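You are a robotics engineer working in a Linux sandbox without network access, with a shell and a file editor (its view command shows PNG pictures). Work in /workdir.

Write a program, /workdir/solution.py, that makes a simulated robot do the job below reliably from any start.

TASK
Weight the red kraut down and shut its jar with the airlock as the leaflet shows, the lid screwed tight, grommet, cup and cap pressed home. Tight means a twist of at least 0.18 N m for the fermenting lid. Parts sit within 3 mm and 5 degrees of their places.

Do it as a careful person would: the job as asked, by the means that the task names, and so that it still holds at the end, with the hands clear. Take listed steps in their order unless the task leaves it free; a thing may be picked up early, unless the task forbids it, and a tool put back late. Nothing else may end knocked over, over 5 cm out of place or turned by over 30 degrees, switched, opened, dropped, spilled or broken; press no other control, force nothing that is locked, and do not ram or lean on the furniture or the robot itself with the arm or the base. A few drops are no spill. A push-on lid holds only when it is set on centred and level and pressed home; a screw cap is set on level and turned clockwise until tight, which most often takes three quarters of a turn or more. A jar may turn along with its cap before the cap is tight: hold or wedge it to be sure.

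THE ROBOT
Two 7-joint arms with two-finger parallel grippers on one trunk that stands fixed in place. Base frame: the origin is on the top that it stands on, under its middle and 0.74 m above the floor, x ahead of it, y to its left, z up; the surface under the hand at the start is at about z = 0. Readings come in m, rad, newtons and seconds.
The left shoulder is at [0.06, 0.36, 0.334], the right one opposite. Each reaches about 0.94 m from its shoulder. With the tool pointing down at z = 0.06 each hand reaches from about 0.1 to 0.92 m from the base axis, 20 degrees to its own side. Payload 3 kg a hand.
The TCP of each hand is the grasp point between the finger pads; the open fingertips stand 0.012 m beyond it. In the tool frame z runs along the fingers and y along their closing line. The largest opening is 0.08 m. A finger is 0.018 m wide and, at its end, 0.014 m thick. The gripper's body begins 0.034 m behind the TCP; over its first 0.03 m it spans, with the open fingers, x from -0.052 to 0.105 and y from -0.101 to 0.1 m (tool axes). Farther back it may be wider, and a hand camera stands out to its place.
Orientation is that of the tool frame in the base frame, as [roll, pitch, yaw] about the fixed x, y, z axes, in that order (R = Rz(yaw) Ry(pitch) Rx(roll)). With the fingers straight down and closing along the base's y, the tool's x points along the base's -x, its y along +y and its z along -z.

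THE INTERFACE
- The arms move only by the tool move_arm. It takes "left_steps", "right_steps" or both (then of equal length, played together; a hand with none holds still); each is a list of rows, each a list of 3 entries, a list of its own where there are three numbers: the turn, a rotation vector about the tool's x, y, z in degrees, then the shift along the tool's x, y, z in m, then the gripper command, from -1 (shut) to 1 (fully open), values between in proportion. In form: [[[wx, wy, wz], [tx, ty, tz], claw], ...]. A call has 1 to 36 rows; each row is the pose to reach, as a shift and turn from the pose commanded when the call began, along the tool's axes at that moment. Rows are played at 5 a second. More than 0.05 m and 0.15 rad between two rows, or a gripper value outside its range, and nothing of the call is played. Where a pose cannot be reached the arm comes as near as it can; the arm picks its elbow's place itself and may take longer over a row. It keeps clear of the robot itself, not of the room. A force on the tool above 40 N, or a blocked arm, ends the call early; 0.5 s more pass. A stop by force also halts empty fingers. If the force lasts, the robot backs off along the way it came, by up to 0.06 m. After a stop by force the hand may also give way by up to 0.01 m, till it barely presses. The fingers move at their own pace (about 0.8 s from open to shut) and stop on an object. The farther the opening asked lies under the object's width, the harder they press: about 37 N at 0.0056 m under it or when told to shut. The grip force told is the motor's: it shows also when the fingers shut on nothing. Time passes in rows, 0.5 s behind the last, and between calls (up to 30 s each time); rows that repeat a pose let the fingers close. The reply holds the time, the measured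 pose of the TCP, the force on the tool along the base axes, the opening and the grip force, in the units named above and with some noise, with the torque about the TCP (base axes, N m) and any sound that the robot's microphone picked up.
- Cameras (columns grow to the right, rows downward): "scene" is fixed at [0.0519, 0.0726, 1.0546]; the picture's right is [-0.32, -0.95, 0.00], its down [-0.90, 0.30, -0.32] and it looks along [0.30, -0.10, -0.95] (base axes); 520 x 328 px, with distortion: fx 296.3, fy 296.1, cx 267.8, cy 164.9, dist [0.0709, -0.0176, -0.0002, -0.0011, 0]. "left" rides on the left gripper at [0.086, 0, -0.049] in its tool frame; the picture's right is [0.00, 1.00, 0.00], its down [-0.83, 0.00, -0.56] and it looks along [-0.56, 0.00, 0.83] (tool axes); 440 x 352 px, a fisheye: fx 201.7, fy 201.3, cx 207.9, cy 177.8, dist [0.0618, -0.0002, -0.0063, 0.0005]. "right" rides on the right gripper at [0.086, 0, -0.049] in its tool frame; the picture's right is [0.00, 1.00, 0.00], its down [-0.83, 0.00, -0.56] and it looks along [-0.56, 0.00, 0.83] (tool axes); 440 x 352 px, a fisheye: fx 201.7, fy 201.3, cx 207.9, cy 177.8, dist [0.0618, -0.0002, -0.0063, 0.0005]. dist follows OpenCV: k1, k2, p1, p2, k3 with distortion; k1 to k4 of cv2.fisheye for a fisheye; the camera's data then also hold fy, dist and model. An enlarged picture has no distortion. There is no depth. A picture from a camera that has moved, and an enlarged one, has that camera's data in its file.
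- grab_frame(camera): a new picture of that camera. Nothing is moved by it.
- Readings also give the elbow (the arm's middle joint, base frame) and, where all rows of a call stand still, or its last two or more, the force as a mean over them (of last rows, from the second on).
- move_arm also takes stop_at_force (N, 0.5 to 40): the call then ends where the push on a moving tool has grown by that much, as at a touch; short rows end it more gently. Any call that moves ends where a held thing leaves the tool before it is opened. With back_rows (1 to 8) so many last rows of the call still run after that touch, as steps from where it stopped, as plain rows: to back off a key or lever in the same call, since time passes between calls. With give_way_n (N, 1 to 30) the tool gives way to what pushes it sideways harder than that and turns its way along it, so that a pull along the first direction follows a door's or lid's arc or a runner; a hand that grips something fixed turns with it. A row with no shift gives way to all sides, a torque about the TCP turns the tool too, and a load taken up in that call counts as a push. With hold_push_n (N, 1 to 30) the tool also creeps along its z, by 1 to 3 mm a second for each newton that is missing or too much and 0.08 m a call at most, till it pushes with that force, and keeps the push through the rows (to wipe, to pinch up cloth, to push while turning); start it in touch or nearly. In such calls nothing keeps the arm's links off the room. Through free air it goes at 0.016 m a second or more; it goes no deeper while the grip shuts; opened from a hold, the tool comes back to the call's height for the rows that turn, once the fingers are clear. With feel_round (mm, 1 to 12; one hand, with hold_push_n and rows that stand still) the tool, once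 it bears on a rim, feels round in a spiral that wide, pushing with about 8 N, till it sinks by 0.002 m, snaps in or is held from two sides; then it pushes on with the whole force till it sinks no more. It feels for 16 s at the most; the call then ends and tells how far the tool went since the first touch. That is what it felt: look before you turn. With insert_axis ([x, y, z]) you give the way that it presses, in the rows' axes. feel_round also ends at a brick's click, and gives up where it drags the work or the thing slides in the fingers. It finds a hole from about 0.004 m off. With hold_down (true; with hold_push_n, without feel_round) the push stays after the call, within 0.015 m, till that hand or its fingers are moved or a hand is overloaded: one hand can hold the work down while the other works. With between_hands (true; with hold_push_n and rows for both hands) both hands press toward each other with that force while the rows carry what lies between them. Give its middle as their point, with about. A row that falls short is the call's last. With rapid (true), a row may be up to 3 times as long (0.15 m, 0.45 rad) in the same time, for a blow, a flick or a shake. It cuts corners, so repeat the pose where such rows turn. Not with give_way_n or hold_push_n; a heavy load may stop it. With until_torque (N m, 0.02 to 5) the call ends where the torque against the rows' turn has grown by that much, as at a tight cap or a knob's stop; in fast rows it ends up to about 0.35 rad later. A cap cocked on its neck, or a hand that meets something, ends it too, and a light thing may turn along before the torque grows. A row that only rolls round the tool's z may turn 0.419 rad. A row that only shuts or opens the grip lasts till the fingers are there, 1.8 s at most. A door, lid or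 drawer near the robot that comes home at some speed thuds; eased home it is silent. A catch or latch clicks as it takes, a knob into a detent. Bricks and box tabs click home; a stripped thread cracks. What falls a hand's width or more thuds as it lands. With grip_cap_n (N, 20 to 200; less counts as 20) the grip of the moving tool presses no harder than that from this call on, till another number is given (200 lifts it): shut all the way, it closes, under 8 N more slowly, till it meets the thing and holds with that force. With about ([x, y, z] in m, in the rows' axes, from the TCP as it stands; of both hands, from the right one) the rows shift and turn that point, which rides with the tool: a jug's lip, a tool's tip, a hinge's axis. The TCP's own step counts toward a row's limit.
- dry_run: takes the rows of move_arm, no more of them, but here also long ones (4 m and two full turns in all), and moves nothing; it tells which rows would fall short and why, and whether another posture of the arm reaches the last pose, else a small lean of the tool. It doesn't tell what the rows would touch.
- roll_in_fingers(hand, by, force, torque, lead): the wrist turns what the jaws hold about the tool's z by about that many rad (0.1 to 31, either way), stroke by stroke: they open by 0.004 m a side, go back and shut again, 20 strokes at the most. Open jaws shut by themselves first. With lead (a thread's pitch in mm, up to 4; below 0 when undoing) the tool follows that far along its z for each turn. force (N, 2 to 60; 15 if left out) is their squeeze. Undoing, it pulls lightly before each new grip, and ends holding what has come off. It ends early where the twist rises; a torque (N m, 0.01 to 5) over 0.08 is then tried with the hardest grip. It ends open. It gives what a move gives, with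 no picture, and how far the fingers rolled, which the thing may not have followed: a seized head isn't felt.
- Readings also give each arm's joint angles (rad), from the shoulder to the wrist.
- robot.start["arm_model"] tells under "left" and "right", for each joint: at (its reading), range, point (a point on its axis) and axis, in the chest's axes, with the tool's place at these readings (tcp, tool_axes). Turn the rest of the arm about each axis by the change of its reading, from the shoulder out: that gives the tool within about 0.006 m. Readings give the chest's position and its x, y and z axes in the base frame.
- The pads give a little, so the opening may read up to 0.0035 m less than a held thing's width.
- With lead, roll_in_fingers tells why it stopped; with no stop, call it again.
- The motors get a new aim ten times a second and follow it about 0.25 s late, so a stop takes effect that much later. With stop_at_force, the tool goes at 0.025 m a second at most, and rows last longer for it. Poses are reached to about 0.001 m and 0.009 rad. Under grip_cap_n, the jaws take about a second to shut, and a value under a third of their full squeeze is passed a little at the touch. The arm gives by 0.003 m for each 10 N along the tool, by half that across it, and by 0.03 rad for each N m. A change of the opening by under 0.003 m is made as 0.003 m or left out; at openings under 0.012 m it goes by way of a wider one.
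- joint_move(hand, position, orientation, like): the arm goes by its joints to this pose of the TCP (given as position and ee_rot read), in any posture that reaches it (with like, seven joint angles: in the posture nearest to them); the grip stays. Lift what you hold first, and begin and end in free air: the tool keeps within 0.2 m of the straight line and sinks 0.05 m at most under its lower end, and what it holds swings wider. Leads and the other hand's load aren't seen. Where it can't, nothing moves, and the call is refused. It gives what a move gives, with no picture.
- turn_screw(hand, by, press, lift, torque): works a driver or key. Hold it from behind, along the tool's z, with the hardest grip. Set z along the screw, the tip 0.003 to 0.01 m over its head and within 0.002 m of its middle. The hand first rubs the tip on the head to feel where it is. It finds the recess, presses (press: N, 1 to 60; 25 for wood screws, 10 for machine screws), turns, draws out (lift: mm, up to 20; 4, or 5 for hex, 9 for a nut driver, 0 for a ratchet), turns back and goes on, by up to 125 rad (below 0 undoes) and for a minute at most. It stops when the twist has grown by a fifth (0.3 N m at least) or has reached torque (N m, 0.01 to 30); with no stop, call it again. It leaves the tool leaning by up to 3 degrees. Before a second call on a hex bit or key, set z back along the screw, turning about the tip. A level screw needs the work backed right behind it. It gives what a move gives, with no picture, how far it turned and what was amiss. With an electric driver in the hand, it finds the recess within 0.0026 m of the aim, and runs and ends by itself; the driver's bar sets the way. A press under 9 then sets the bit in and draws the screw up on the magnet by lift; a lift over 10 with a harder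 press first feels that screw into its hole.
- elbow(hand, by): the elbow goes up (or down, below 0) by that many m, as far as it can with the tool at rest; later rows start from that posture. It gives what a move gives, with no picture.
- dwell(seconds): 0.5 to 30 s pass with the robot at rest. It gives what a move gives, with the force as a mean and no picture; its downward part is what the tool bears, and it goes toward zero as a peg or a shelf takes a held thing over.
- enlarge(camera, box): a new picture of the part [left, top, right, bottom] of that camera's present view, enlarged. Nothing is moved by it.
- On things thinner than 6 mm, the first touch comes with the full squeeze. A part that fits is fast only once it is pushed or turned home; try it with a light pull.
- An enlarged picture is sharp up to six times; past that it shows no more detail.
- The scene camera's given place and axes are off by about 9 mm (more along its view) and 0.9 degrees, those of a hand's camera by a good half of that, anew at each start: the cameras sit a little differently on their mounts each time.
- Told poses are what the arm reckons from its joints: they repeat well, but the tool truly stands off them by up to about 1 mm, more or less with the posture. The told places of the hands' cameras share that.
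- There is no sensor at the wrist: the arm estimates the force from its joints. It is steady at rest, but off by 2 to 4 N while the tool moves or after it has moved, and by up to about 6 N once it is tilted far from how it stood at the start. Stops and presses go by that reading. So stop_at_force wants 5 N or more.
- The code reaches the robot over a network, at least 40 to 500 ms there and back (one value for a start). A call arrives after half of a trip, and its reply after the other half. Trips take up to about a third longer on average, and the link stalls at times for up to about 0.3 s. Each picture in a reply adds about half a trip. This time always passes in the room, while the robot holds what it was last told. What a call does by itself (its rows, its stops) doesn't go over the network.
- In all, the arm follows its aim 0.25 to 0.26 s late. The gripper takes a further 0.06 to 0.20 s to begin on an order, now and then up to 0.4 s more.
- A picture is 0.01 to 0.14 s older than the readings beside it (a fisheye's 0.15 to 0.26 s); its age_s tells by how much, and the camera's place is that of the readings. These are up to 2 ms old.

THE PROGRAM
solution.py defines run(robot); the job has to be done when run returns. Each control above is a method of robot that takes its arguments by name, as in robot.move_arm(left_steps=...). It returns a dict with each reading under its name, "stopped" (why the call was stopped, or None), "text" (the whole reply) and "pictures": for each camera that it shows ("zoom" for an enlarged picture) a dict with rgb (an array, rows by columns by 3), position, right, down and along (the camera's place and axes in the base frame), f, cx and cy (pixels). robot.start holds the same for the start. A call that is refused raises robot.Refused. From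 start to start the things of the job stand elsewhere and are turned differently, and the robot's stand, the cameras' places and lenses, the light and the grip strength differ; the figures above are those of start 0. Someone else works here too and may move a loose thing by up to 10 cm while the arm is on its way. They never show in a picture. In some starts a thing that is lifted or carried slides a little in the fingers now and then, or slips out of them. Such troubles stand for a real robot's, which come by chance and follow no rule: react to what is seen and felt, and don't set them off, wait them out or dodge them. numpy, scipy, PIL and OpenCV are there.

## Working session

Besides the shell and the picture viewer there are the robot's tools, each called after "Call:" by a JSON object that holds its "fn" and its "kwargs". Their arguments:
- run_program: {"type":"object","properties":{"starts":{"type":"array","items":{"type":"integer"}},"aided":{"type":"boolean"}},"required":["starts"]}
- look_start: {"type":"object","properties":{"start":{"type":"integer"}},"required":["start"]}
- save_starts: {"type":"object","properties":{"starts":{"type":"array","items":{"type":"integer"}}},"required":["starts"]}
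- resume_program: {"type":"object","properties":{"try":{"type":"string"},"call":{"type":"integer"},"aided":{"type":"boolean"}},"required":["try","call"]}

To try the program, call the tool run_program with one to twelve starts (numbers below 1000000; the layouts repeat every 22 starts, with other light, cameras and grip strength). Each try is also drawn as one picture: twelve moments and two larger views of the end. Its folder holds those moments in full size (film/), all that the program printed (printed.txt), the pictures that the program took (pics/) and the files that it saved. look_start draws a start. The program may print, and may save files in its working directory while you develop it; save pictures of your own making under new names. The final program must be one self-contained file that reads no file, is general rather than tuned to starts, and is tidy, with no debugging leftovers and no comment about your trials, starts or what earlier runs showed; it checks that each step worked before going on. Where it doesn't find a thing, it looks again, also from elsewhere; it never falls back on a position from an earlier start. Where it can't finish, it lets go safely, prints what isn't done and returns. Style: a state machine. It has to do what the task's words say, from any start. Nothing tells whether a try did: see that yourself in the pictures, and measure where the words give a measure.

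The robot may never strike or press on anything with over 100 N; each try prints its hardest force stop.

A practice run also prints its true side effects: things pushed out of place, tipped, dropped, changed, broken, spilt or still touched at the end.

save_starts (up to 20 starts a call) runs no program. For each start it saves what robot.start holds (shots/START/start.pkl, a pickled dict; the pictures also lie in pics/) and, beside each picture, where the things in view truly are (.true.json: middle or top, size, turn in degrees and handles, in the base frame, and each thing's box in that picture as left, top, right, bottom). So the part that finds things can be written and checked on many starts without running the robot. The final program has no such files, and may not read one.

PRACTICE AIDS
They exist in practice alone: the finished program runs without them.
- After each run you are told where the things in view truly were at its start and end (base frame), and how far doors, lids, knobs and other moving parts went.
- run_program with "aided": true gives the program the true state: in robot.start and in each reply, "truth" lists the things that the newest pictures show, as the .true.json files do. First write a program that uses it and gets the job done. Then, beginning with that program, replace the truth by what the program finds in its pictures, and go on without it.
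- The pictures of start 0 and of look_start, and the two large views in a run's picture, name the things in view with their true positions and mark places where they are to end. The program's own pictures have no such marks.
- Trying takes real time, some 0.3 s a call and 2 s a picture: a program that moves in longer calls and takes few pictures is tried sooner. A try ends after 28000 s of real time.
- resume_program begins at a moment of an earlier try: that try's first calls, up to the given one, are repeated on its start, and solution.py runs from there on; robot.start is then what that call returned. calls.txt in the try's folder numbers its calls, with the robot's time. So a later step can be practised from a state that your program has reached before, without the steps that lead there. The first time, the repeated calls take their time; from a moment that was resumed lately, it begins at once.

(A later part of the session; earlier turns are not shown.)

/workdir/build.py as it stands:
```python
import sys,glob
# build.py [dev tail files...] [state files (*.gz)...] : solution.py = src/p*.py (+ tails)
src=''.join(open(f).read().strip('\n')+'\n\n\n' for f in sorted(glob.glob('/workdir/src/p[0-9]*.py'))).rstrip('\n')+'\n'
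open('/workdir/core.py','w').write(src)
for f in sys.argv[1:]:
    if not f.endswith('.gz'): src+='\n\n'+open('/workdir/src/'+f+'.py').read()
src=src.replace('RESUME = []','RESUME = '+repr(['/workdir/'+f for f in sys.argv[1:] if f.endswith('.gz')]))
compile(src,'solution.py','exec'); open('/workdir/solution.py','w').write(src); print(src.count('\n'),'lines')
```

```bash
cd /workdir && cat src/p3_arm.py; python3 build.py devlog; python3 -m pyflakes solution.py 2>/dev/null | head
```

```text
# ---------------------------------------------------------------- arms and free space

FINGERTIP = 0.012                     # how far the fingertips stand beyond the TCP
JOINT_WEIGHT = np.array([1.0, 1.0, 0.8, 0.8, 0.5, 0.5, 0.3])
EASY_RANGE = [-2.2, -9, -1.9, -9, -2.4, 0.08, -9], [2.2, 9, 1.9, 9, 2.4, 9, 9]     # keeps the arm from twisting up
GRIPPER_BALLS = MM * np.array(        # millimetres: centre in the tool's axes and radius
    [[0, y, -66, 42] for y in (-70, -25, 25, 70)] + [[-38, 0, -58, 27], [50, 0, -65, 30], [84, 0, -60, 33]]
    + [[0, 0, -120, 52], [0, 55, -122, 38], [0, 0, -165, 52], [0, 0, -207, 55], [0, 0, -243, 50]])


def gripper_boxes(opening):
    """Fingertips, finger links, body, plug and camera as (low, high) corners in the tool's axes."""
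    half = opening / 2 / MM
    boxes = [[[-9, half, -8], [9, half + 14.5, 12]], [[-9, -half - 14.5, -8], [9, -half, 12]],
             [[-10.5, half, -34], [10.5, half + 25.5, -8]], [[-10.5, -half - 25.5, -34], [10.5, -half, -8]],
             [[-30, -102, -130], [30, 102, -34]], [[-53, -18, -78], [-30, 18, -38]],
             [[30, -28, -90], [107, 28, -34]]]
    return MM * np.array(boxes)


def gripper_edges(opening):
    """Points along the edges of the gripper's boxes."""
    out = []
    for low, high in gripper_boxes(opening):
        points = grid(*(np.linspace(a, b, 3 + int((b - a) / 0.025)) for a, b in zip(low, high)))
        out.append(points[(np.isclose(points, low) | np.isclose(points, high)).sum(1) > 1])
    return np.vstack(out)


def gripper_gap(tool, opening, points):
    """Distance from the gripper to the nearest of the points, its body counted a little larger."""
    boxes = gripper_boxes(opening)
    near = carry(inverse(tool), points)
    near = near[(abs(near - [0.027, 0, -0.06]) < [0.105, 0.125, 0.095]).all(1)]
    beyond = np.maximum(boxes[:, :1] - near, near - boxes[:, 1:])
    gaps = norm(np.maximum(beyond, 0)) + np.minimum(beyond.max(-1), 0)
    return (gaps - 0.002 * (np.arange(len(boxes)) > 3)[:, None]).min(initial=0.02)


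def angle_about(axis, start, end):
    return np.arctan2(dot(np.cross(start, end), axis), dot(start, end) - dot(start, axis) * dot(end, axis))


def two_turns(first, second, start, end, branch):
    """Angles about two square axes such that turn(first) turn(second) takes start to end; else NaN."""
    a, b = dot(end, first), dot(start, second)
    rest = dot(start, start) - a * a - b * b
    height = branch * np.sqrt(np.where(rest > -1e-6, abs(rest), np.nan))
    middle = a[:, None] * first + b[:, None] * second + height[:, None] * np.cross(first, second)
    return angle_about(first, middle, end), angle_about(second, start, middle)


class Arm:
    """Kinematics of one arm, and balls that cover its links."""

    def __init__(self, side, start):
        model = start["arm_model"][side]
        chest = pose(np.array(start["chest axes"]).T, start["chest position"])
        self.at = np.array(model["at"])
        self.low, self.high = np.clip(np.array(model["range"]).T, *EASY_RANGE)
        self.point = carry(chest, np.array(model["point"]))
        self.axis = unit(np.array(model["axis"]) @ chest[:3, :3].T)
        self.tool = chest @ pose(np.array(model["tool_axes"]).T, model["tcp"])
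        shoulder, _, upper, elbow, wrist = self.point[:5]
        fore = wrist + self.axis[4] * ((elbow - wrist) @ self.axis[4])
        hinge = self.axis
        balls = [(0, shoulder - UP * drop, radius) for drop, radius in ((0.27, 0.1), (0.19, 0.075), (0.11, 0.065))]
        balls += [(1, shoulder + hinge[1] * offset, 0.068) for offset in (-0.06, 0.06)]
        balls += [(2, shoulder + (upper - shoulder) * part, 0.063) for part in (0.33, 0.57, 0.8)]
        balls += [(4, elbow + hinge[3] * offset, 0.062) for offset in (-0.05, 0.05)]
        balls += [(5, fore + (wrist - fore) * part + hinge[5] * offset, radius) for part, offset, radius in
                  ((0.2, 0, 0.063), (0.42, 0.01, 0.06), (0.6, 0.07, 0.045), (0.8, 0.085, 0.045),
                   (1, 0.075, 0.058), (1, 0, 0.058))]
        self.link, self.centre, self.radius = (np.array(column) for column in zip(*balls))

    def joint(self, i, angle):
        rotation = turn(self.axis[i], angle)
        return pose(rotation, self.point[i] - rotation @ self.point[i])

    def links(self, q):
        """For postures (n, 7): how the base and each link stand off their places in the model."""
        frames = [np.tile(np.eye(4), (len(q), 1, 1))]
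        for i in range(7):
            frames.append(frames[-1] @ self.joint(i, q[:, i] - self.at[i]))
        return np.stack(frames, 1)

    def tools(self, q):
        return self.links(q)[:, 7] @ self.tool

    def balls(self, q, extra):
        """Centres (n, m, 3) and radii of the links' balls, then the gripper's and the extra ones."""
        frames = self.links(q)
        arm = carry(frames[:, self.link], self.centre[:, None])[:, :, 0]
        hand = np.vstack([GRIPPER_BALLS, extra])
        return (np.concatenate([arm, carry(frames[:, 7] @ self.tool, hand[:, :3])], 1),
                np.concatenate([self.radius, hand[:, 3]]))

    def postures(self, tools, count=48):
        """Closed-form postures for tool poses, for a sweep of the last joint: (pose index, q)."""
        index, last = grid(np.arange(len(tools)), np.linspace(self.low[6] + 0.1, self.high[6] - 0.1, count)).T
        index, last = index.astype(int), last - self.at[6]
        sixth = tools[index] @ inverse(self.tool) @ self.joint(6, -last)
        shoulder, elbow, wrist = self.point[0], self.point[3], self.point[4]
        seen = carry(inverse(sixth), shoulder[None])[:, 0] - wrist
        upper, fore = shoulder - elbow, wrist - elbow
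        cosine = (upper @ upper + fore @ fore - dot(seen, seen)) / (2 * norm(upper) * norm(fore))
        inner = np.arccos(np.where(abs(cosine) < 1, cosine, np.nan))
        bend = angle_about(self.axis[3], fore, upper) - inner
        goal = carry(self.joint(3, -bend), shoulder[None])[:, 0] - wrist
        found = []
        for wrist_branch, shoulder_branch in itertools.product((1, -1), repeat=2):
            roll, pitch = two_turns(self.axis[4], self.axis[5], seen, goal, wrist_branch)
            lower = turn(self.axis[3], bend) @ turn(self.axis[4], roll) @ turn(self.axis[5], pitch)
            third = sixth[:, :3, :3] @ np.swapaxes(lower, 1, 2)
            pan, lift = two_turns(self.axis[0], self.axis[1], np.tile(self.axis[2], (len(last), 1)),
                                  third @ self.axis[2], shoulder_branch)
            rest = np.swapaxes(turn(self.axis[0], pan) @ turn(self.axis[1], lift), 1, 2) @ third
            twist = angle_about(self.axis[2], self.axis[1], rest @ self.axis[1])
            found.append(np.stack([pan, lift, twist, bend, roll, pitch, last], 1) + self.at)
        q = (np.vstack(found) - self.low) % (2 * np.pi) + self.low
        good = self.margin(q) > 0.11
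        return np.tile(index, 4)[good], q[good]

    def nearest(self, tool, like):
        """The posture for a tool pose that is nearest to another, or None if all are far from it."""
        q = self.postures(tool[None], 240)[1]
        apart = norm((q - like) * JOINT_WEIGHT)
        return q[apart.argmin()] if len(q) and apart.min() < 0.8 else None

    def margin(self, q):
        return np.minimum(q - self.low, self.high - q).min(-1)

    def strain(self, q):
        """How awkward postures are: near a joint's limit, or far from elbow-up and untwisted."""
        room = np.minimum(q - self.low, self.high - q)
        return ((np.maximum(0.45 - room, 0) / 0.25) ** 2).sum(-1) + (q[:, [0, 2, 4]] ** 2) @ [0.25, 0.35, 0.15]


class Space:
    """Where one arm, with its load, may go: clear of the things, the room and both arms."""

    def __init__(self, arm, load, points, other_balls):
        self.arm, self.load = arm, load
        self.things = cKDTree(points)
        self.other = other_balls

    def gap(self, q, gripper=True):
        """Least clearance of each posture; without gripper, that may come near the table and the things."""
        centres, radii = self.arm.balls(q, self.load)
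        links = len(self.arm.radius)
        moving = centres[:, 5:]
        x, y, z = np.moveaxis(moving, -1, 0)
        things = np.minimum(z - BOARD, self.things.query(moving, distance_upper_bound=0.16)[0])
        if not gripper:
            things[:, links - 5:links + 2] = things[:, links - 5 + len(GRIPPER_BALLS):] = 1
        room = [things, REACH_X - x, x - BEHIND_X, REACH_Y[1] - y, y - REACH_Y[0],
                np.interp(x, *CEILING) - z,
                np.hypot(np.maximum(x - 0.06 + 0.2 * np.maximum(z - 0.12, 0), 0), np.maximum(abs(y) - 0.05, 0)),
                (norm(moving[:, :, None] - self.other[0]) - self.other[1]).min(-1) - 0.01]
        own = norm(centres[:, links - 2:, None] - centres[:, None, :7]) - radii[links - 2:, None] - radii[:7]
        return np.minimum((np.min(room, 0) - radii[5:]).min(1), own.min((1, 2)) - 0.018)

    def clear_between(self, a, b, margin):
        return self.gap(a + (b - a) * spaced(0, 1, 0.05 / max(abs(b - a).max(), 0.05))[:, None]).min() >= margin

    def route(self, start, goal, rng):
        """Postures from start to goal whose straight joint moves are clear; None if none is found."""
        ends = np.array([start, goal])
        margin = min(0.02, self.gap(ends).min() - 0.003)
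        if self.clear_between(start, goal, margin):
            return ends
        raised = shift(UP * np.array([[0.05], [0.1], [0.17]]))[:, None] @ self.arm.tools(ends)
        near = start + (goal - start) * rng.random((900, 1))
        near += rng.normal(size=near.shape) * rng.uniform(0.1, 0.8, (len(near), 1))
        nodes = np.vstack([self.arm.postures(raised.reshape(-1, 4, 4), 24)[1], near[self.arm.margin(near) > 0.1]])
        nodes = nodes[self.arm.tools(nodes)[:, 2, 2] < max(self.arm.tools(ends)[:, 2, 2].max() + 0.15, -0.7)]
        nodes = np.vstack([ends, nodes[self.gap(nodes) > 0.025][:350]])
        cost = norm((nodes[:, None] - nodes) * JOINT_WEIGHT) + 0.25 + 0.1 * self.arm.strain(nodes)
        checked = set()
        for _ in range(400):
            length, before = dijkstra(cost, indices=0, return_predecessors=True)
            if length[1] > 99:
                break
            path = [1]
            while path[-1]:
                path.append(before[path[-1]])
            for a, b in zip(path, path[1:]):
                if (a, b) not in checked and not self.clear_between(nodes[a], nodes[b], margin):
                    cost[a, b] = cost[b, a] = 999
                    break
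                checked.add((a, b))
            else:
                return nodes[path[::-1]]
        return None


1955 lines
```

Call:
{"fn": "run_program", "kwargs": {"starts": [0,1,3,5,6,9,14,17], "aided": true}}

```text
start 0: the program ran to its end; ended at 698 s after 485 calls; force stops 1, the hardest at 43 N; side effects: none; picture: runs/025_start0/film.png
truly, at the start (base frame, m): kraut jar middle [0.203, -0.033, 0.061], turned 104.0 degrees; packing disc middle [0.189, 0.237, 0.025], turned -22.0 degrees; pickling weight middle [0.391, 0.299, 0.024], turned 140.0 degrees; jar seal middle [0.381, 0.149, 0.015], turned 173.0 degrees; airlock bell middle [0.321, -0.121, 0.029], turned 38.0 degrees; fermenting lid middle [0.274, -0.221, 0.03], turned 113.0 degrees; rubber grommet middle [0.257, -0.387, 0.01], turned 78.0 degrees; airlock cup middle [0.391, -0.134, 0.028], turned -114.0 degrees; airlock cap middle [0.405, -0.231, 0.023], turned 75.0 degrees; kraut jar leaflet middle [0.57, 0.0, 0.133], turned -90.0 degrees; blue t-shirt middle [0.285, -0.566, 0.028], its own corners (two of the hem, then the upper outer ends) [[0.222, -0.548, 0.002], [0.251, -0.635, 0.002], [0.281, -0.662, 0.001], [0.241, -0.484, 0.001]], the middle of its top edge [0.385, -0.587, 0.002], 20% lying open
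truly, at the end (base frame, m): kraut jar middle [0.204, -0.032, 0.061], turned 105.0 degrees; packing disc middle [0.203, -0.031, 0.103], turned 75.0 degrees; pickling weight middle [0.203, -0.031, 0.106], turned 140.0 degrees; jar seal middle [0.204, -0.031, 0.119], turned -142.0 degrees; airlock bell middle [0.321, -0.121, 0.029], turned 38.0 degrees; fermenting lid middle [0.204, -0.032, 0.128], turned -95.0 degrees; rubber grommet middle [0.257, -0.387, 0.01], turned 78.0 degrees; airlock cup middle [0.394, -0.135, 0.027], turned -34.0 degrees; airlock cap middle [0.405, -0.231, 0.023], turned 75.0 degrees; blue t-shirt middle [0.285, -0.566, 0.028], its own corners (two of the hem, then the upper outer ends) [[0.222, -0.548, 0.002], [0.251, -0.635, 0.002], [0.281, -0.662, 0.001], [0.241, -0.484, 0.001]], the middle of its top edge [0.385, -0.587, 0.002], 20% lying open; kraut jar parts board middle [0.315, 0.23, 0.005], turned -90.0 degrees
seal: it has shifted in the fingers
lid: it is no longer where it was
grommet: no hand can get there
grommet: no hand can get there
grommet: no hand can get there
grommet: no hand can get there
grommet: no hand can get there
grommet: no hand can get there
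grommet: no hand can get there
grommet: no hand can get there
grommet: no hand can get there
grommet: no hand can get there
grommet: no hand can get there
grommet: no hand can get there
grommet: no hand can get there
Not done: grommet, cup, bell, cap
calls 485 cpu 123

start 1: the program ran to its end; ended at 1419 s after 763 calls; force stops 0; side effects: none; picture: runs/025_start1/film.png
truly, at the start (base frame, m): kraut jar middle [0.272, -0.041, 0.061], turned 98.0 degrees; packing disc middle [0.177, 0.197, 0.025], turned 3.0 degrees; pickling weight middle [0.278, 0.356, 0.021], turned 136.0 degrees; jar seal middle [0.376, 0.135, 0.015], turned 152.0 degrees; airlock bell middle [0.283, -0.312, 0.029], turned 122.0 degrees; fermenting lid middle [0.235, -0.216, 0.03], turned -89.0 degrees; rubber grommet middle [0.328, -0.31, 0.02], turned -25.0 degrees; airlock cup middle [0.434, -0.257, 0.028], turned -57.0 degrees; airlock cap middle [0.427, -0.324, 0.023], turned 166.0 degrees; kraut jar leaflet middle [0.582, 0.037, 0.133], turned -87.0 degrees; kraut jar parts board middle [0.311, -0.245, 0.015], turned -89.0 degrees; blue t-shirt middle [0.285, -0.566, 0.028], its own corners (two of the hem, then the upper outer ends) [[0.222, -0.548, 0.002], [0.251, -0.635, 0.002], [0.281, -0.662, 0.001], [0.241, -0.484, 0.001]], the middle of its top edge [0.385, -0.587, 0.002], 20% lying open
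truly, at the end (base frame, m): kraut jar middle [0.273, -0.04, 0.061], turned 99.0 degrees; packing disc middle [0.272, -0.04, 0.103], turned 37.0 degrees; pickling weight middle [0.272, -0.041, 0.106], turned -109.0 degrees; airlock bell middle [0.283, -0.312, 0.029], turned 122.0 degrees; fermenting lid middle [0.273, -0.04, 0.128], turned 39.0 degrees; rubber grommet middle [0.342, 0.178, 0.021], turned -50.0 degrees; airlock cup middle [0.431, -0.26, 0.028], turned -139.0 degrees; airlock cap middle [0.427, -0.324, 0.023], turned 166.0 degrees; blue t-shirt middle [0.285, -0.566, 0.028], its own corners (two of the hem, then the upper outer ends) [[0.222, -0.548, 0.002], [0.251, -0.635, 0.002], [0.281, -0.662, 0.001], [0.241, -0.484, 0.001]], the middle of its top edge [0.385, -0.587, 0.002], 20% lying open
grommet: it does not sit as it should
grommet: it is not found
grommet: it is not found
grommet: it slipped out of the fingers
grommet: it does not sit as it should
grommet: it is no longer where it was
grommet: it is no longer where it was
grommet: it is no longer where it was
grommet: it is not found
grommet: it is not found
grommet: it slipped out of the fingers
grommet: the fingers did not close on it
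Not done: grommet, cup, bell, cap
calls 763 cpu 281

start 3: the program ran to its end; ended at 360 s after 205 calls; force stops 0; side effects: none; picture: runs/025_start3/film.png
truly, at the start (base frame, m): kraut jar middle [0.346, -0.004, 0.061], turned 89.0 degrees; packing disc middle [0.154, 0.239, 0.023], turned -102.0 degrees; pickling weight middle [0.291, 0.327, 0.024], turned 159.0 degrees; jar seal middle [0.349, 0.195, 0.015], turned -156.0 degrees; airlock bell middle [0.376, -0.231, 0.029], turned -143.0 degrees; fermenting lid middle [0.271, -0.177, 0.03], turned -155.0 degrees; rubber grommet middle [0.336, -0.291, 0.02], turned 158.0 degrees; airlock cup middle [0.359, -0.352, 0.024], turned -90.0 degrees; airlock cap middle [0.467, -0.334, 0.019], turned 145.0 degrees; kraut jar leaflet middle [0.587, -0.022, 0.133], turned -89.0 degrees; blue t-shirt middle [0.285, -0.566, 0.028], its own corners (two of the hem, then the upper outer ends) [[0.222, -0.548, 0.002], [0.251, -0.635, 0.002], [0.281, -0.662, 0.001], [0.241, -0.484, 0.001]], the middle of its top edge [0.385, -0.587, 0.002], 20% lying open; kraut jar parts board middle [0.315, 0.23, 0.005], turned -90.0 degrees; kraut jar parts board middle [0.315, -0.23, 0.015], turned -90.0 degrees
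truly, at the end (base frame, m): kraut jar middle [0.346, -0.004, 0.061], turned 89.0 degrees; packing disc middle [0.299, 0.5, 0.015], turned -160.0 degrees; pickling weight middle [0.291, 0.327, 0.024], turned 159.0 degrees; jar seal middle [0.349, 0.195, 0.015], turned -156.0 degrees; airlock bell middle [0.376, -0.231, 0.029], turned -143.0 degrees; fermenting lid middle [0.271, -0.177, 0.03], turned -155.0 degrees; rubber grommet middle [0.336, -0.291, 0.02], turned 158.0 degrees; airlock cup middle [0.359, -0.352, 0.024], turned -90.0 degrees; airlock cap middle [0.467, -0.334, 0.019], turned 145.0 degrees; blue t-shirt middle [0.285, -0.566, 0.028], its own corners (two of the hem, then the upper outer ends) [[0.222, -0.548, 0.002], [0.251, -0.635, 0.002], [0.281, -0.662, 0.001], [0.241, -0.484, 0.001]], the middle of its top edge [0.385, -0.587, 0.002], 20% lying open; kraut jar parts board middle [0.315, -0.23, 0.015], turned -90.0 degrees; kraut jar parts board middle [0.315, 0.23, 0.005], turned -90.0 degrees
packing disc: no hand can get there
packing disc: no hand can get there
packing disc: no hand can get there
packing disc: no hand can get there
packing disc: no hand can get there
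packing disc: no hand can get there
packing disc: no hand can get there
packing disc: no hand can get there
packing disc: no hand can get there
packing disc: no hand can get there
packing disc: no hand can get there
packing disc: no hand can get there
Not done: packing disc, weight, seal, lid, grommet, cup, bell, cap
calls 205 cpu 66

start 5: the program ran to its end; ended at 993 s after 677 calls; force stops 0; side effects: none; picture: runs/025_start5/film.png
truly, at the start (base frame, m): kraut jar middle [0.219, 0.024, 0.061], turned 87.0 degrees; packing disc middle [0.169, 0.258, 0.025], turned -117.0 degrees; pickling weight middle [0.293, 0.338, 0.024], turned -106.0 degrees; jar seal middle [0.314, 0.201, 0.015], turned -80.0 degrees; airlock bell middle [0.425, -0.098, 0.01], turned -8.0 degrees; fermenting lid middle [0.265, -0.196, 0.03], turned 38.0 degrees; rubber grommet middle [0.478, -0.251, 0.01], turned -113.0 degrees; airlock cup middle [0.282, -0.328, 0.028], turned 12.0 degrees; airlock cap middle [0.434, -0.324, 0.023], turned 76.0 degrees; kraut jar leaflet middle [0.58, 0.009, 0.133], turned -93.0 degrees; kraut jar parts board middle [0.315, -0.23, 0.015], turned -90.0 degrees; kraut jar parts board middle [0.286, 0.274, 0.005], turned -88.0 degrees
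truly, at the end (base frame, m): kraut jar middle [0.219, 0.025, 0.061], turned 88.0 degrees; packing disc middle [0.219, 0.025, 0.103], turned -66.0 degrees; pickling weight middle [0.22, 0.024, 0.106], turned -119.0 degrees; jar seal middle [0.22, 0.025, 0.119], turned 4.0 degrees; airlock bell middle [0.219, 0.025, 0.191], turned 90.0 degrees; fermenting lid middle [0.219, 0.025, 0.128], turned -105.0 degrees; rubber grommet middle [0.219, 0.025, 0.148], turned -163.0 degrees; airlock cup middle [0.219, 0.025, 0.174], turned 109.0 degrees; airlock cap middle [0.219, 0.025, 0.204], turned 136.0 degrees; blue t-shirt middle [0.285, -0.566, 0.028], its own corners (two of the hem, then the upper outer ends) [[0.222, -0.548, 0.002], [0.251, -0.635, 0.002], [0.281, -0.662, 0.001], [0.241, -0.484, 0.001]], the middle of its top edge [0.385, -0.587, 0.002], 20% lying open; kraut jar parts board middle [0.286, 0.274, 0.005], turned -88.0 degrees; kraut jar parts board middle [0.315, -0.23, 0.015], turned -90.0 degrees
lid: it slipped out of the fingers
lid: the jar is not made out
cup: it slipped out of the fingers
cap: it does not go down to its seat
Done: the kraut is weighted down and the jar is shut with its airlock.
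calls 677 cpu 112

start 6: the program ran to its end; ended at 961 s after 639 calls; force stops 0; side effects: none; picture: runs/025_start6/film.png
truly, at the start (base frame, m): kraut jar middle [0.202, -0.067, 0.061], turned 83.0 degrees; packing disc middle [0.328, 0.098, 0.025], turned 67.0 degrees; pickling weight middle [0.199, 0.193, 0.024], turned -76.0 degrees; jar seal middle [0.399, 0.247, 0.015], turned 179.0 degrees; airlock bell middle [0.3, -0.462, 0.009], turned -179.0 degrees; fermenting lid middle [0.24, -0.3, 0.03], turned -90.0 degrees; rubber grommet middle [0.432, -0.252, 0.02], turned 28.0 degrees; airlock cup middle [0.356, -0.31, 0.028], turned -154.0 degrees; airlock cap middle [0.337, -0.258, 0.023], turned 1.0 degrees; kraut jar leaflet middle [0.587, -0.077, 0.133], turned -88.0 degrees; kraut jar parts board middle [0.315, -0.33, 0.015], turned -90.0 degrees; blue t-shirt middle [0.285, -0.666, 0.028], its own corners (two of the hem, then the upper outer ends) [[0.222, -0.648, 0.002], [0.251, -0.735, 0.002], [0.281, -0.762, 0.001], [0.241, -0.584, 0.001]], the middle of its top edge [0.385, -0.687, 0.002], 20% lying open; kraut jar parts board middle [0.294, 0.174, 0.005], turned -95.0 degrees
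truly, at the end (base frame, m): kraut jar middle [0.203, -0.066, 0.061], turned 83.0 degrees; packing disc middle [0.202, -0.066, 0.103], turned 86.0 degrees; pickling weight middle [0.202, -0.065, 0.106], turned -106.0 degrees; jar seal middle [0.204, -0.067, 0.12], turned -98.0 degrees; fermenting lid middle [0.203, -0.066, 0.131], turned -97.0 degrees; rubber grommet middle [0.203, -0.066, 0.151], turned -90.0 degrees; airlock cup middle [0.203, -0.066, 0.176], turned 16.0 degrees; airlock cap middle [0.203, -0.066, 0.206], turned 61.0 degrees; kraut jar parts board middle [0.315, -0.33, 0.015], turned -90.0 degrees; blue t-shirt middle [0.285, -0.666, 0.028], its own corners (two of the hem, then the upper outer ends) [[0.222, -0.648, 0.002], [0.251, -0.735, 0.002], [0.281, -0.762, 0.001], [0.241, -0.584, 0.001]], the middle of its top edge [0.385, -0.687, 0.002], 20% lying open
grommet: it is no longer where it was
grommet: the fingers did not close on it
Done: the kraut is weighted down and the jar is shut with its airlock.
calls 639 cpu 116

start 9: the program ran to its end; ended at 870 s after 606 calls; force stops 0; side effects: none; picture: runs/025_start9/film.png
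truly, at the start (base frame, m): kraut jar middle [0.307, 0.003, 0.061], turned -76.0 degrees; packing disc middle [0.159, 0.237, 0.025], turned -82.0 degrees; pickling weight middle [0.281, 0.353, 0.024], turned -66.0 degrees; jar seal middle [0.359, 0.192, 0.015], turned 177.0 degrees; airlock bell middle [0.35, -0.307, 0.029], turned -72.0 degrees; fermenting lid middle [0.246, -0.175, 0.03], turned -178.0 degrees; rubber grommet middle [0.26, -0.344, 0.02], turned 163.0 degrees; airlock cup middle [0.367, -0.065, 0.018], turned -111.0 degrees; airlock cap middle [0.407, -0.27, 0.023], turned 84.0 degrees; kraut jar leaflet middle [0.591, 0.02, 0.133], turned -90.0 degrees; kraut jar parts board middle [0.309, -0.238, 0.015], turned -89.0 degrees
truly, at the end (base frame, m): kraut jar middle [0.307, 0.004, 0.061], turned -75.0 degrees; packing disc middle [0.307, 0.004, 0.103], turned 14.0 degrees; pickling weight middle [0.307, 0.004, 0.106], turned -50.0 degrees; jar seal middle [0.307, 0.005, 0.119], turned -113.0 degrees; airlock bell middle [0.307, 0.005, 0.191], turned -43.0 degrees; fermenting lid middle [0.307, 0.004, 0.128], turned -57.0 degrees; rubber grommet middle [0.307, 0.005, 0.148], turned 109.0 degrees; airlock cup middle [0.307, 0.005, 0.174], turned -124.0 degrees; airlock cap middle [0.307, 0.005, 0.204], turned 89.0 degrees; blue t-shirt middle [0.285, -0.566, 0.028], its own corners (two of the hem, then the upper outer ends) [[0.222, -0.548, 0.002], [0.251, -0.635, 0.002], [0.281, -0.662, 0.001], [0.241, -0.484, 0.001]], the middle of its top edge [0.385, -0.587, 0.002], 20% lying open; kraut jar parts board middle [0.301, 0.259, 0.005], turned -83.0 degrees; kraut jar parts board middle [0.309, -0.238, 0.015], turned -89.0 degrees
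Done: the kraut is weighted down and the jar is shut with its airlock.
calls 606 cpu 97

start 14: the program ran to its end; ended at 511 s after 378 calls; force stops 0; side effects: none; picture: runs/025_start14/film.png
truly, at the start (base frame, m): kraut jar middle [0.257, -0.108, 0.061], turned -90.0 degrees; packing disc middle [0.362, 0.226, 0.025], turned -27.0 degrees; pickling weight middle [0.214, 0.227, 0.024], turned -71.0 degrees; jar seal middle [0.352, 0.036, 0.015], turned 2.0 degrees; airlock bell middle [0.416, -0.237, 0.029], turned 93.0 degrees; fermenting lid middle [0.288, -0.241, 0.03], turned 89.0 degrees; rubber grommet middle [0.285, -0.408, 0.02], turned -123.0 degrees; airlock cup middle [0.569, -0.413, 0.017], turned -177.0 degrees; airlock cap middle [0.361, -0.346, 0.023], turned -146.0 degrees; kraut jar leaflet middle [0.582, -0.16, 0.133], turned -88.0 degrees; kraut jar parts board middle [0.315, -0.33, 0.015], turned -90.0 degrees; kraut jar parts board middle [0.315, 0.13, 0.005], turned -90.0 degrees; blue t-shirt middle [0.285, -0.666, 0.028], its own corners (two of the hem, then the upper outer ends) [[0.222, -0.648, 0.002], [0.251, -0.735, 0.002], [0.281, -0.762, 0.001], [0.241, -0.584, 0.001]], the middle of its top edge [0.385, -0.687, 0.002], 20% lying open
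truly, at the end (base frame, m): kraut jar middle [0.257, -0.108, 0.061], turned -90.0 degrees; packing disc middle [0.256, -0.108, 0.103], turned -114.0 degrees; pickling weight middle [0.257, -0.107, 0.106], turned 136.0 degrees; jar seal middle [0.257, -0.107, 0.12], turned -34.0 degrees; airlock bell middle [0.416, -0.237, 0.029], turned 93.0 degrees; fermenting lid middle [0.257, -0.108, 0.135], turned -174.0 degrees; rubber grommet middle [0.285, -0.408, 0.02], turned -123.0 degrees; airlock cup middle [0.569, -0.413, 0.017], turned -177.0 degrees; airlock cap middle [0.361, -0.346, 0.023], turned -146.0 degrees; kraut jar parts board middle [0.315, -0.33, 0.015], turned -90.0 degrees; blue t-shirt middle [0.285, -0.666, 0.028], its own corners (two of the hem, then the upper outer ends) [[0.222, -0.648, 0.002], [0.251, -0.735, 0.002], [0.281, -0.762, 0.001], [0.241, -0.584, 0.001]], the middle of its top edge [0.385, -0.687, 0.002], 20% lying open
weight: it slipped out of the fingers
lid: it does not sit as it should
lid: the jar is not found
lid: the jar is not found
lid: the jar is not found
lid: the jar is not found
lid: the jar is not found
lid: the jar is not found
lid: the jar is not found
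lid: the jar is not found
lid: the jar is not found
lid: the jar is not found
lid: the jar is not found
lid: the jar is not found
Not done: lid, grommet, cup, bell, cap
calls 378 cpu 62

start 17: the program ran to its end; ended at 690 s after 438 calls; force stops 0; side effects: none; picture: runs/025_start17/film.png
truly, at the start (base frame, m): kraut jar middle [0.234, -0.01, 0.061], turned 124.0 degrees; packing disc middle [0.215, 0.145, 0.025], turned -19.0 degrees; pickling weight middle [0.317, 0.328, 0.024], turned 35.0 degrees; jar seal middle [0.346, 0.152, 0.015], turned -97.0 degrees; airlock bell middle [0.441, -0.189, 0.029], turned 80.0 degrees; fermenting lid middle [0.24, -0.2, 0.03], turned -90.0 degrees; rubber grommet middle [0.269, -0.381, 0.01], turned 73.0 degrees; airlock cup middle [0.402, -0.161, 0.028], turned -77.0 degrees; airlock cap middle [0.455, -0.312, 0.023], turned -13.0 degrees; kraut jar leaflet middle [0.583, -0.016, 0.133], turned -91.0 degrees; kraut jar parts board middle [0.315, -0.23, 0.015], turned -90.0 degrees; blue t-shirt middle [0.285, -0.566, 0.028], its own corners (two of the hem, then the upper outer ends) [[0.222, -0.548, 0.002], [0.251, -0.635, 0.002], [0.281, -0.662, 0.001], [0.241, -0.484, 0.001]], the middle of its top edge [0.385, -0.587, 0.002], 20% lying open; kraut jar parts board middle [0.309, 0.235, 0.005], turned -90.0 degrees
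truly, at the end (base frame, m): kraut jar middle [0.301, 0.007, 0.061], turned 123.0 degrees; packing disc middle [0.301, 0.008, 0.103], turned -117.0 degrees; pickling weight middle [0.301, 0.008, 0.106], turned 86.0 degrees; jar seal middle [0.302, 0.007, 0.119], turned -77.0 degrees; airlock bell middle [0.441, -0.189, 0.029], turned 80.0 degrees; fermenting lid middle [0.301, 0.007, 0.129], turned 42.0 degrees; rubber grommet middle [0.269, -0.381, 0.01], turned 73.0 degrees; airlock cup middle [0.4, -0.162, 0.027], turned -148.0 degrees; airlock cap middle [0.455, -0.312, 0.023], turned -13.0 degrees; blue t-shirt middle [0.285, -0.566, 0.028], its own corners (two of the hem, then the upper outer ends) [[0.222, -0.548, 0.002], [0.251, -0.635, 0.002], [0.281, -0.662, 0.001], [0.241, -0.484, 0.001]], the middle of its top edge [0.385, -0.587, 0.002], 20% lying open; kraut jar parts board middle [0.309, 0.235, 0.005], turned -90.0 degrees
packing disc: the jar has been moved
grommet: no hand can get there
grommet: no hand can get there
grommet: no hand can get there
grommet: no hand can get there
grommet: no hand can get there
grommet: no hand can get there
grommet: no hand can get there
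grommet: no hand can get there
grommet: no hand can get there
grommet: no hand can get there
grommet: no hand can get there
grommet: no hand can get there
grommet: no hand can get there
Not done: grommet, cup, bell, cap
calls 438 cpu 102
```

```bash
cd /workdir; ls runs | tail -9; ./lg 025_start6 "== screw" 90 220
```

```text
024_start1
025_start0
025_start1
025_start14
025_start17
025_start3
025_start5
025_start6
025_start9
== screw lid cpu51 
 #251 t349 r join -> [201.3 -66.5 196.9] F[ 0.9 -0.8 3.1] Tz0.15 w79.9 g0 
 F46 measure lid v[65] foot [201. -66.5 114.4] tilt 0.3 moved [-0.2 0. -0.2] 0.1deg q0.77 o0.93 err [-0.9 0.6 -0.6] tilt 0 
 #255 t352 r move 3r [ 0. -0. -0.] c62 -> [201.3 -66.4 196.8] F[ 0.5 -0.6 3.1] Tz0.15 w61.9 g0 
 #256 t353 r move 1r [ 0. -0. -0.] [-0.2 0.1 24. ] c62 -> [201.6 -65.6 172.5] F[ 0.1 -1.8 1.3] Tz0.20 w61.9 g0 
 #258 t355 r move 1r [ 0. -0. -0.] [0.2 0.6 0.1] c62 -> [201.2 -66.5 172.6] F[ 0.5 -1.1 1.5] Tz0.09 w61.9 g0 
 #260 t359 r move 12r [ 0. -0. -0.] [-0.2 -0.6 33.9] c62 stop_at_force=6 -> [201.1 -66.1 146.2] F[-1. 0.2 0.1] Tz0.04 w61.9 g0 TOUCH r11
 #261 t361 r move 3r [ 0. -0. -0.] c62 -> [201. -66. 146.2] F[-0.8 -0.1 0.4] Tz0.06 w61.9 g0 
 #262 t362 r move 1r [ 0. -0. -0.] [-0. 0. -9.] c62 -> [200.7 -66.4 155.5] F[1.4 0. 0.8] Tz-0.11 w61.9 g0 
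 #263 t363 r move 5r [ -0. -0. -80.7] c62 -> [201.2 -66.4 155. ] F[0. 0.2 2. ] Tz0.02 w61.9 g0 
 #264 t365 r move 5r [ 0. -0. -0.] [ 0. 0. 14.] c62 stop_at_force=5 -> [201.4 -66. 146.4] F[0. 1.4 1.2] Tz-0.05 w61.9 g0 TOUCH r5
 #265 t367 r move 3r [ 0. -0. -0.] c0 grip_cap_n=40 -> [201.6 -66.4 146.4] F[-0.4 0.3 1.3] Tz-0.01 w47.6 g37 
 #266 t368 r move 1r [ 0. -0. -0.] [0. 0. 4.4] c0 -> [201.6 -66.4 146.3] F[-3.1 -4.2 14.6] Tz-0.02 w47.6 g37 
 #268 t379 r move 35r [ 0. 0. 87.] [0. 0. 1.] c0 until_torque=0.27 -> [201.4 -65.7 145.3] F[-4.9 -2.8 15.6] Tz0.04 w47.6 g37 
 #269 t380 r move 1r [ 0. -0. 0.1] c0 -> [201.4 -65.7 145.3] F[-2.9 -1.5 13.4] Tz-0.01 w47.6 g37 
 #271 t389 r move 35r [ 0. 0. 87.] [0. 0. 1.] c0 until_torque=0.27 -> [201.3 -65.7 144.2] F[-0.2 -5.2 13.2] Tz0.02 w47.6 g37 
 #272 t390 r move 1r [ 0. -0. 0.] [-0. -0. 0.8] c0 -> [201.2 -65.7 144.2] F[ 2.6 -0.1 12.4] Tz0.01 w47.6 g37 
 #274 t399 r move 35r [ 0. 0. 87.] [0. 0. 1.] c0 until_torque=0.27 -> [201. -65.5 142.9] F[ 1.2 -3.9 16.1] Tz-0.12 w47.6 g37 
 #275 t402 r move 3r [0. 0. 0.] c62 -> [201.1 -65.5 142.9] F[ 0.5 -0.7 1.5] Tz0.09 w61.5 g0 
 #276 t402 r move 1r [ 0. -0. -9.] c62 -> [201.2 -65.6 146.9] F[ 1.3 1. -0.1] Tz-0.04 w61.5 g0 
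 #277 t406 r move 13r [ -0. -0. -243.7] c62 -> [200.9 -65.9 146.9] F[ 0.5 -1.3 1.4] Tz-0.03 w61.5 g0 
 #278 t407 r move 5r [ 0. -0. 0.] [ 0. -0. 14.] c62 stop_at_force=5 -> [200.9 -66. 143.5] F[ 0.1 -0.2 1.6] Tz-0.02 w61.5 g0 TOUCH r3
 #279 t409 r move 3r [ 0. -0. 0.] c0 grip_cap_n=40 -> [200.8 -66.2 143.5] F[ 1.1 -0.7 1. ] Tz-0.04 w46.9 g36 
 #280 t410 r move 1r [ 0. -0. 0.] [ 0. -0. 4.5] c0 -> [200.8 -66.1 143.5] F[-1.3 -5.1 13.6] Tz-0.03 w46.9 g37 
 #282 t420 r move 35r [ 0. 0. 87.] [0. 0. 1.] c0 until_torque=0.27 -> [201.2 -64.2 142.5] F[-8.3 -1.4 16. ] Tz-0.01 w46.9 g37 
 #283 t421 r move 1r [0. 0. 0.] c0 -> [201.2 -64.2 142.5] F[-8.1 -1.6 16. ] Tz0.01 w46.9 g37 
 #285 t424 r move 35r [ 0. 0. 87.] [0. 0. 1.] c0 until_torque=0.27 -> [201.6 -64.2 142.3] F[1.1 0.3 1.5] Tz0.01 w46.9 g37 stopped in row 8 (right hand): the torque grew by the amount asked; the commanded pose is now the 
 #286 t425 r move 1r [ 0. -0. 4.3] c0 -> [201.6 -64.1 142.3] F[-1.7 -4.3 15.1] Tz0.08 w46.9 g37 
 #288 t427 r move 35r [ 0. 0. 87.] [0. 0. 1.] c0 until_torque=0.27 -> [201.6 -64.1 142.3] F[-1.5 0. 1.4] Tz0.02 w46.9 g37 stopped in row 2 (right hand): the torque grew by the amount asked; the commanded pose is now the 
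 FELT 1.3
 #289 t429 r move 3r [0. 0. 0.] c62 -> [201.6 -64.1 142.3] F[-1. 0.3 1.3] Tz-0.04 w61.9 g0 
 #290 t430 r move 3r [ 0. 0.2 -40. ] c62 -> [201.4 -64.5 182.2] F[ 0.3 -0.4 0.7] Tz-0.10 w61.9 g0 
 #291 t432 r move 3r [0. 0. 0.] c80 -> [201.5 -64.4 182.1] F[ 0.4 -0.4 0.6] Tz-0.10 w79.9 g0 
== check lid cpu51 
 #292 t435 r join -> [231.5 -55. 222. ] F[-0.3 -0.2 1.2] Tz0.04 w79.9 g0 
 #296 t440 r join -> [221.2 -55.2 223.1] F[ 0.8 -0.2 2. ] Tz-0.12 w79.9 g0 
 #297 t443 r join -> [214.2 -57.3 226.3] F[ 1.4 1.8 -0.3] Tz0.00 w79.9 g0 
 F47 measure lid v[66, 68] foot [201.8 -65.7 111. ] tilt 0.1 moved [ 0.8 0.7 -3.5] 0.2deg q0.82 o0.89 err [-0.1 0.2 -0. ] tilt 0 
 F48 measure jar v[67, 69] foot [201.3 -65.7 -0. ] tilt 0.2 moved [-0.4 0.3 -0. ] 0.2deg q0.55 o0.00 err [-0.6 0.4 -0. ] tilt 0 
 SITS lid True above seat 2.0 off jar [ 0.6 -0. ] tilt 0.1
== find grommet cpu52 
 truth jar:[202. -66. 61.]t0y83.0 packing disc:[202. -66. 103.]t0y86.0 weight:[202. -65. 106.]t0y-106.0 seal:[204. -67. 120.]t1y-97.0 lid:[202. -66. 131.]t0y-97.0
 #301 t448 r join -> [ 340. -104.4 218.9] F[1.1 0.8 1.3] Tz0.10 w79.9 g0 
 #302 t451 r join -> [ 452.6 -241.7 174.8] F[ 0.3 -0.2 2. ] Tz0.06 w79.9 g0 
 F49 identify grommet v[70] foot [ 434.8 -252.1 7.5] tilt 9.4 moved [ 3.3 -0.5 -7.5] 9.4deg q0.87 o0.66 err [ 1.3 0.4 -2.6] tilt 0 margin 128
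 #305 t456 r join -> [ 380.9 -178.8 116.1] F[-0.1 -0.7 1.7] Tz0.04 w79.9 g0 
 #306 t459 r join -> [ 451.6 -265.7 107. ] F[1. 1. 1.2] Tz0.01 w79.9 g0 
 F50 identify grommet v[71, 70] foot [ 431.7 -250.9 9.5] tilt 0.3 moved [-1.6 0.7 2.2] 0.3deg q0.80 o0.75 err [-0.3 1.1 -0.5] tilt 0 margin 220
== pick grommet cpu54 
 #310 t468 r join -> [ 434.5 -206.9 83.7] F[ 0. -1.9 1. ] Tz0.01 w79.9 g0 
 #311 t471 r join -> [ 425.5 -126.8 103.7] F[0.9 0.9 1.2] Tz0.07 w79.9 g0 
 #312 t473 r join -> [ 432.2 -250.7 101.6] F[-1. 1.5 0.7] Tz-0.09 w79.9 g0 
 #314 t475 r move 3r [0. 0. 0.] c35 -> [ 432.3 -250.6 101.6] F[-1.1 1.8 0.6] Tz-0.13 w35.4 g0 
 F51 measure grommet v[73] FAILED foot [ 431.7 -250.9 9.5] tilt 0.3 moved 0.0deg q0.00 o0.00 err [ 2.7 87.1 -0.5] tilt 0 
== note grommet cpu58 it is no longer where it was
== recover grommet cpu58 
 #317 t479 r move 5r [ 0.3 0.2 -60. ] c35 -> [ 431.9 -250.8 161.1] F[-1.6 0.9 -0.7] Tz-0.07 w35.4 g0 
 #318 t480 r move 3r [0. 0. 0.] c80 -> [ 432.1 -250.9 161.3] F[-0.6 0.7 -1.2] Tz-0.07 w79.9 g0 
== find grommet cpu58 
 truth jar:[202. -66. 61.]t0y83.0 packing disc:[202. -66. 103.]t0y86.0 weight:[202. -65. 106.]t0y-106.0 seal:[204. -67. 120.]t1y-97.0 lid:[202. -66. 131.]t0y-97.0
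 #319 t483 r join -> [ 415.4 -260.5 108.7] F[-1.4 1.5 -0.2] Tz0.08 w79.9 g0 
 #320 t485 r join -> [ 444.9 -233.1 175.5] F[-0.9 -2. 2.2] Tz-0.05 w79.9 g0 
 F52 identify grommet v[74] foot [ 429.3 -335.9 6.3] tilt 4.4 moved [-1.5 0. -8.7] 4.4deg q0.69 o0.65 err [ 0.1 1.3 -3.7] tilt 0 margin 73
 #323 t490 r join -> [ 385.4 -263.8 107.3] F[ 1.2 -0.5 2.8] Tz0.09 w79.9 g0 
 #324 t492 r join -> [ 448.3 -350.7 106.2] F[-0.1 1.6 2.1] Tz0.04 w79.9 g0 
 F53 identify grommet v[75, 74] foot [ 428.5 -336.6 9.1] tilt 0.5 moved [-0.6 0.1 2.8] 0.5deg q0.73 o0.77 err [-0.4 1.3 -0.9] tilt 0 margin 111
 F54 identify bell v[74, 76] foot [ 300.5 -440.9 10.2] tilt 86.9 moved [-22.5 21.1 4. ] 86.9deg q0.69 o0.56 err [4.8 2.8 2.2] tilt 90 margin 33
== pick grommet cpu62 
 #328 t502 r join -> [ 487.2 -381.6 110.9] F[-0.3 1.6 2.7] Tz-0.11 w79.9 g0 
 #329 t503 r join -> [ 429.5 -355.5 67.1] F[1.8 0.2 1.4] Tz0.02 w79.9 g0 
 #330 t505 r join -> [ 428.9 -336.8 100.6] F[ 1.4 -1.4 3.4] Tz-0.05 w79.9 g0 
 #332 t507 r move 3r [ 0. 0. -0.] c35 -> [ 428.9 -336.5 100.4] F[ 1.5 -1.5 3.5] Tz-0.04 w34.7 g0 
 F55 measure grommet v[77] foot [ 429.8 -337.4 10.6] tilt 0.5 moved [ 1.3 -0.8 1.5] 0.0deg q0.96 o0.90 err [0.8 0.6 0.6] tilt 0 
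 #335 t509 r move 2r [ 0. -0. 0.] [ 1.4 0.5 38.5] c35 -> [ 430.5 -336.9 62.4] F[-0.8 0.3 2.5] Tz0.09 w34.7 g0 
 #337 t513 r move 7r [ 0. 0. 30.] c35 stop_at_force=8 -> [ 430.2 -337.2 32.1] F[2.7 0.6 1.7] Tz0.19 w34.7 g0 
 #338 t514 r move 3r [0. 0. 0.] c24 grip_cap_n=20 -> [ 430.2 -337.4 32.1] F[2.8 0.6 1.6] Tz0.17 w20.1 g19 stopped in row 3 (right hand): the held thing left the tool; the commanded pose is now the measured one
== note grommet cpu65 the fingers did not close on it
== recover grommet cpu65 
 #339 t516 r move 3r [0. 0. 0.] c35 grip_cap_n=200 -> [ 430.2 -337.3 32.1] F[3. 0.6 1.7] Tz0.18 w34.7 g0 
 #340 t517 r move 4r [ -0.4 -0.1 -60. ] c35 -> [ 429.5 -338.1 92.4] F[0.3 0.2 0.5] Tz-0.10 w34.7 g0 
 #341 t519 r move 3r [0. 0. 0.] c80 -> [ 429.5 -337.7 92.2] F[0.9 0.7 1.4] Tz-0.03 w79.6 g0 
== find grommet cpu65 
 truth jar:[202. -66. 61.]t0y83.0 packing disc:[202. -66. 103.]t0y86.0 weight:[202. -65. 106.]t0y-106.0 seal:[204. -67. 120.]t1y-97.0 lid:[202. -66. 131.]t0y-97.0
 #342 t522 r join -> [ 481.5 -421. 73. ] F[-1. 2.3 0.4] Tz0.10 w79.6 g0 
 #343 t525 r join -> [ 451.6 -334.3 176.6] F[ 1.1 -2. 1. ] Tz-0.08 w79.6 g0 
 F56 identify grommet v[78] foot [ 429.5 -337. 5.1] tilt 2.0 moved [ 0.6 -1.6 -9.9] 2.0deg q0.82 o0.67 err [ 0.8 0.1 -4.9] tilt 0 margin 57
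 #346 t530 r join -> [ 454.1 -338.1 135.7] F[ 1.2 -1.5 1.5] Tz0.14 w79.6 g0 
 #347 t533 r join -> [ 451.1 -345.7 105.2] F[ 1.3 -0.2 3.6] Tz0.00 w79.6 g0 
 F57 identify grommet v[79, 78] foot [ 429.2 -337.1 9.9] tilt 0.1 moved [-0.6 -0.2 4.8] 0.1deg q0.87 o0.75 err [ 0.2 -0.1 -0.1] tilt 0 margin 220
 F58 identify bell v[78, 80] foot [ 298.9 -441.9 9.7] tilt 92.2 moved [-28.9 9.3 3.5] 92.2deg q0.80 o0.51 err [-0.9 1.4 0. ] tilt 90 margin 131
```

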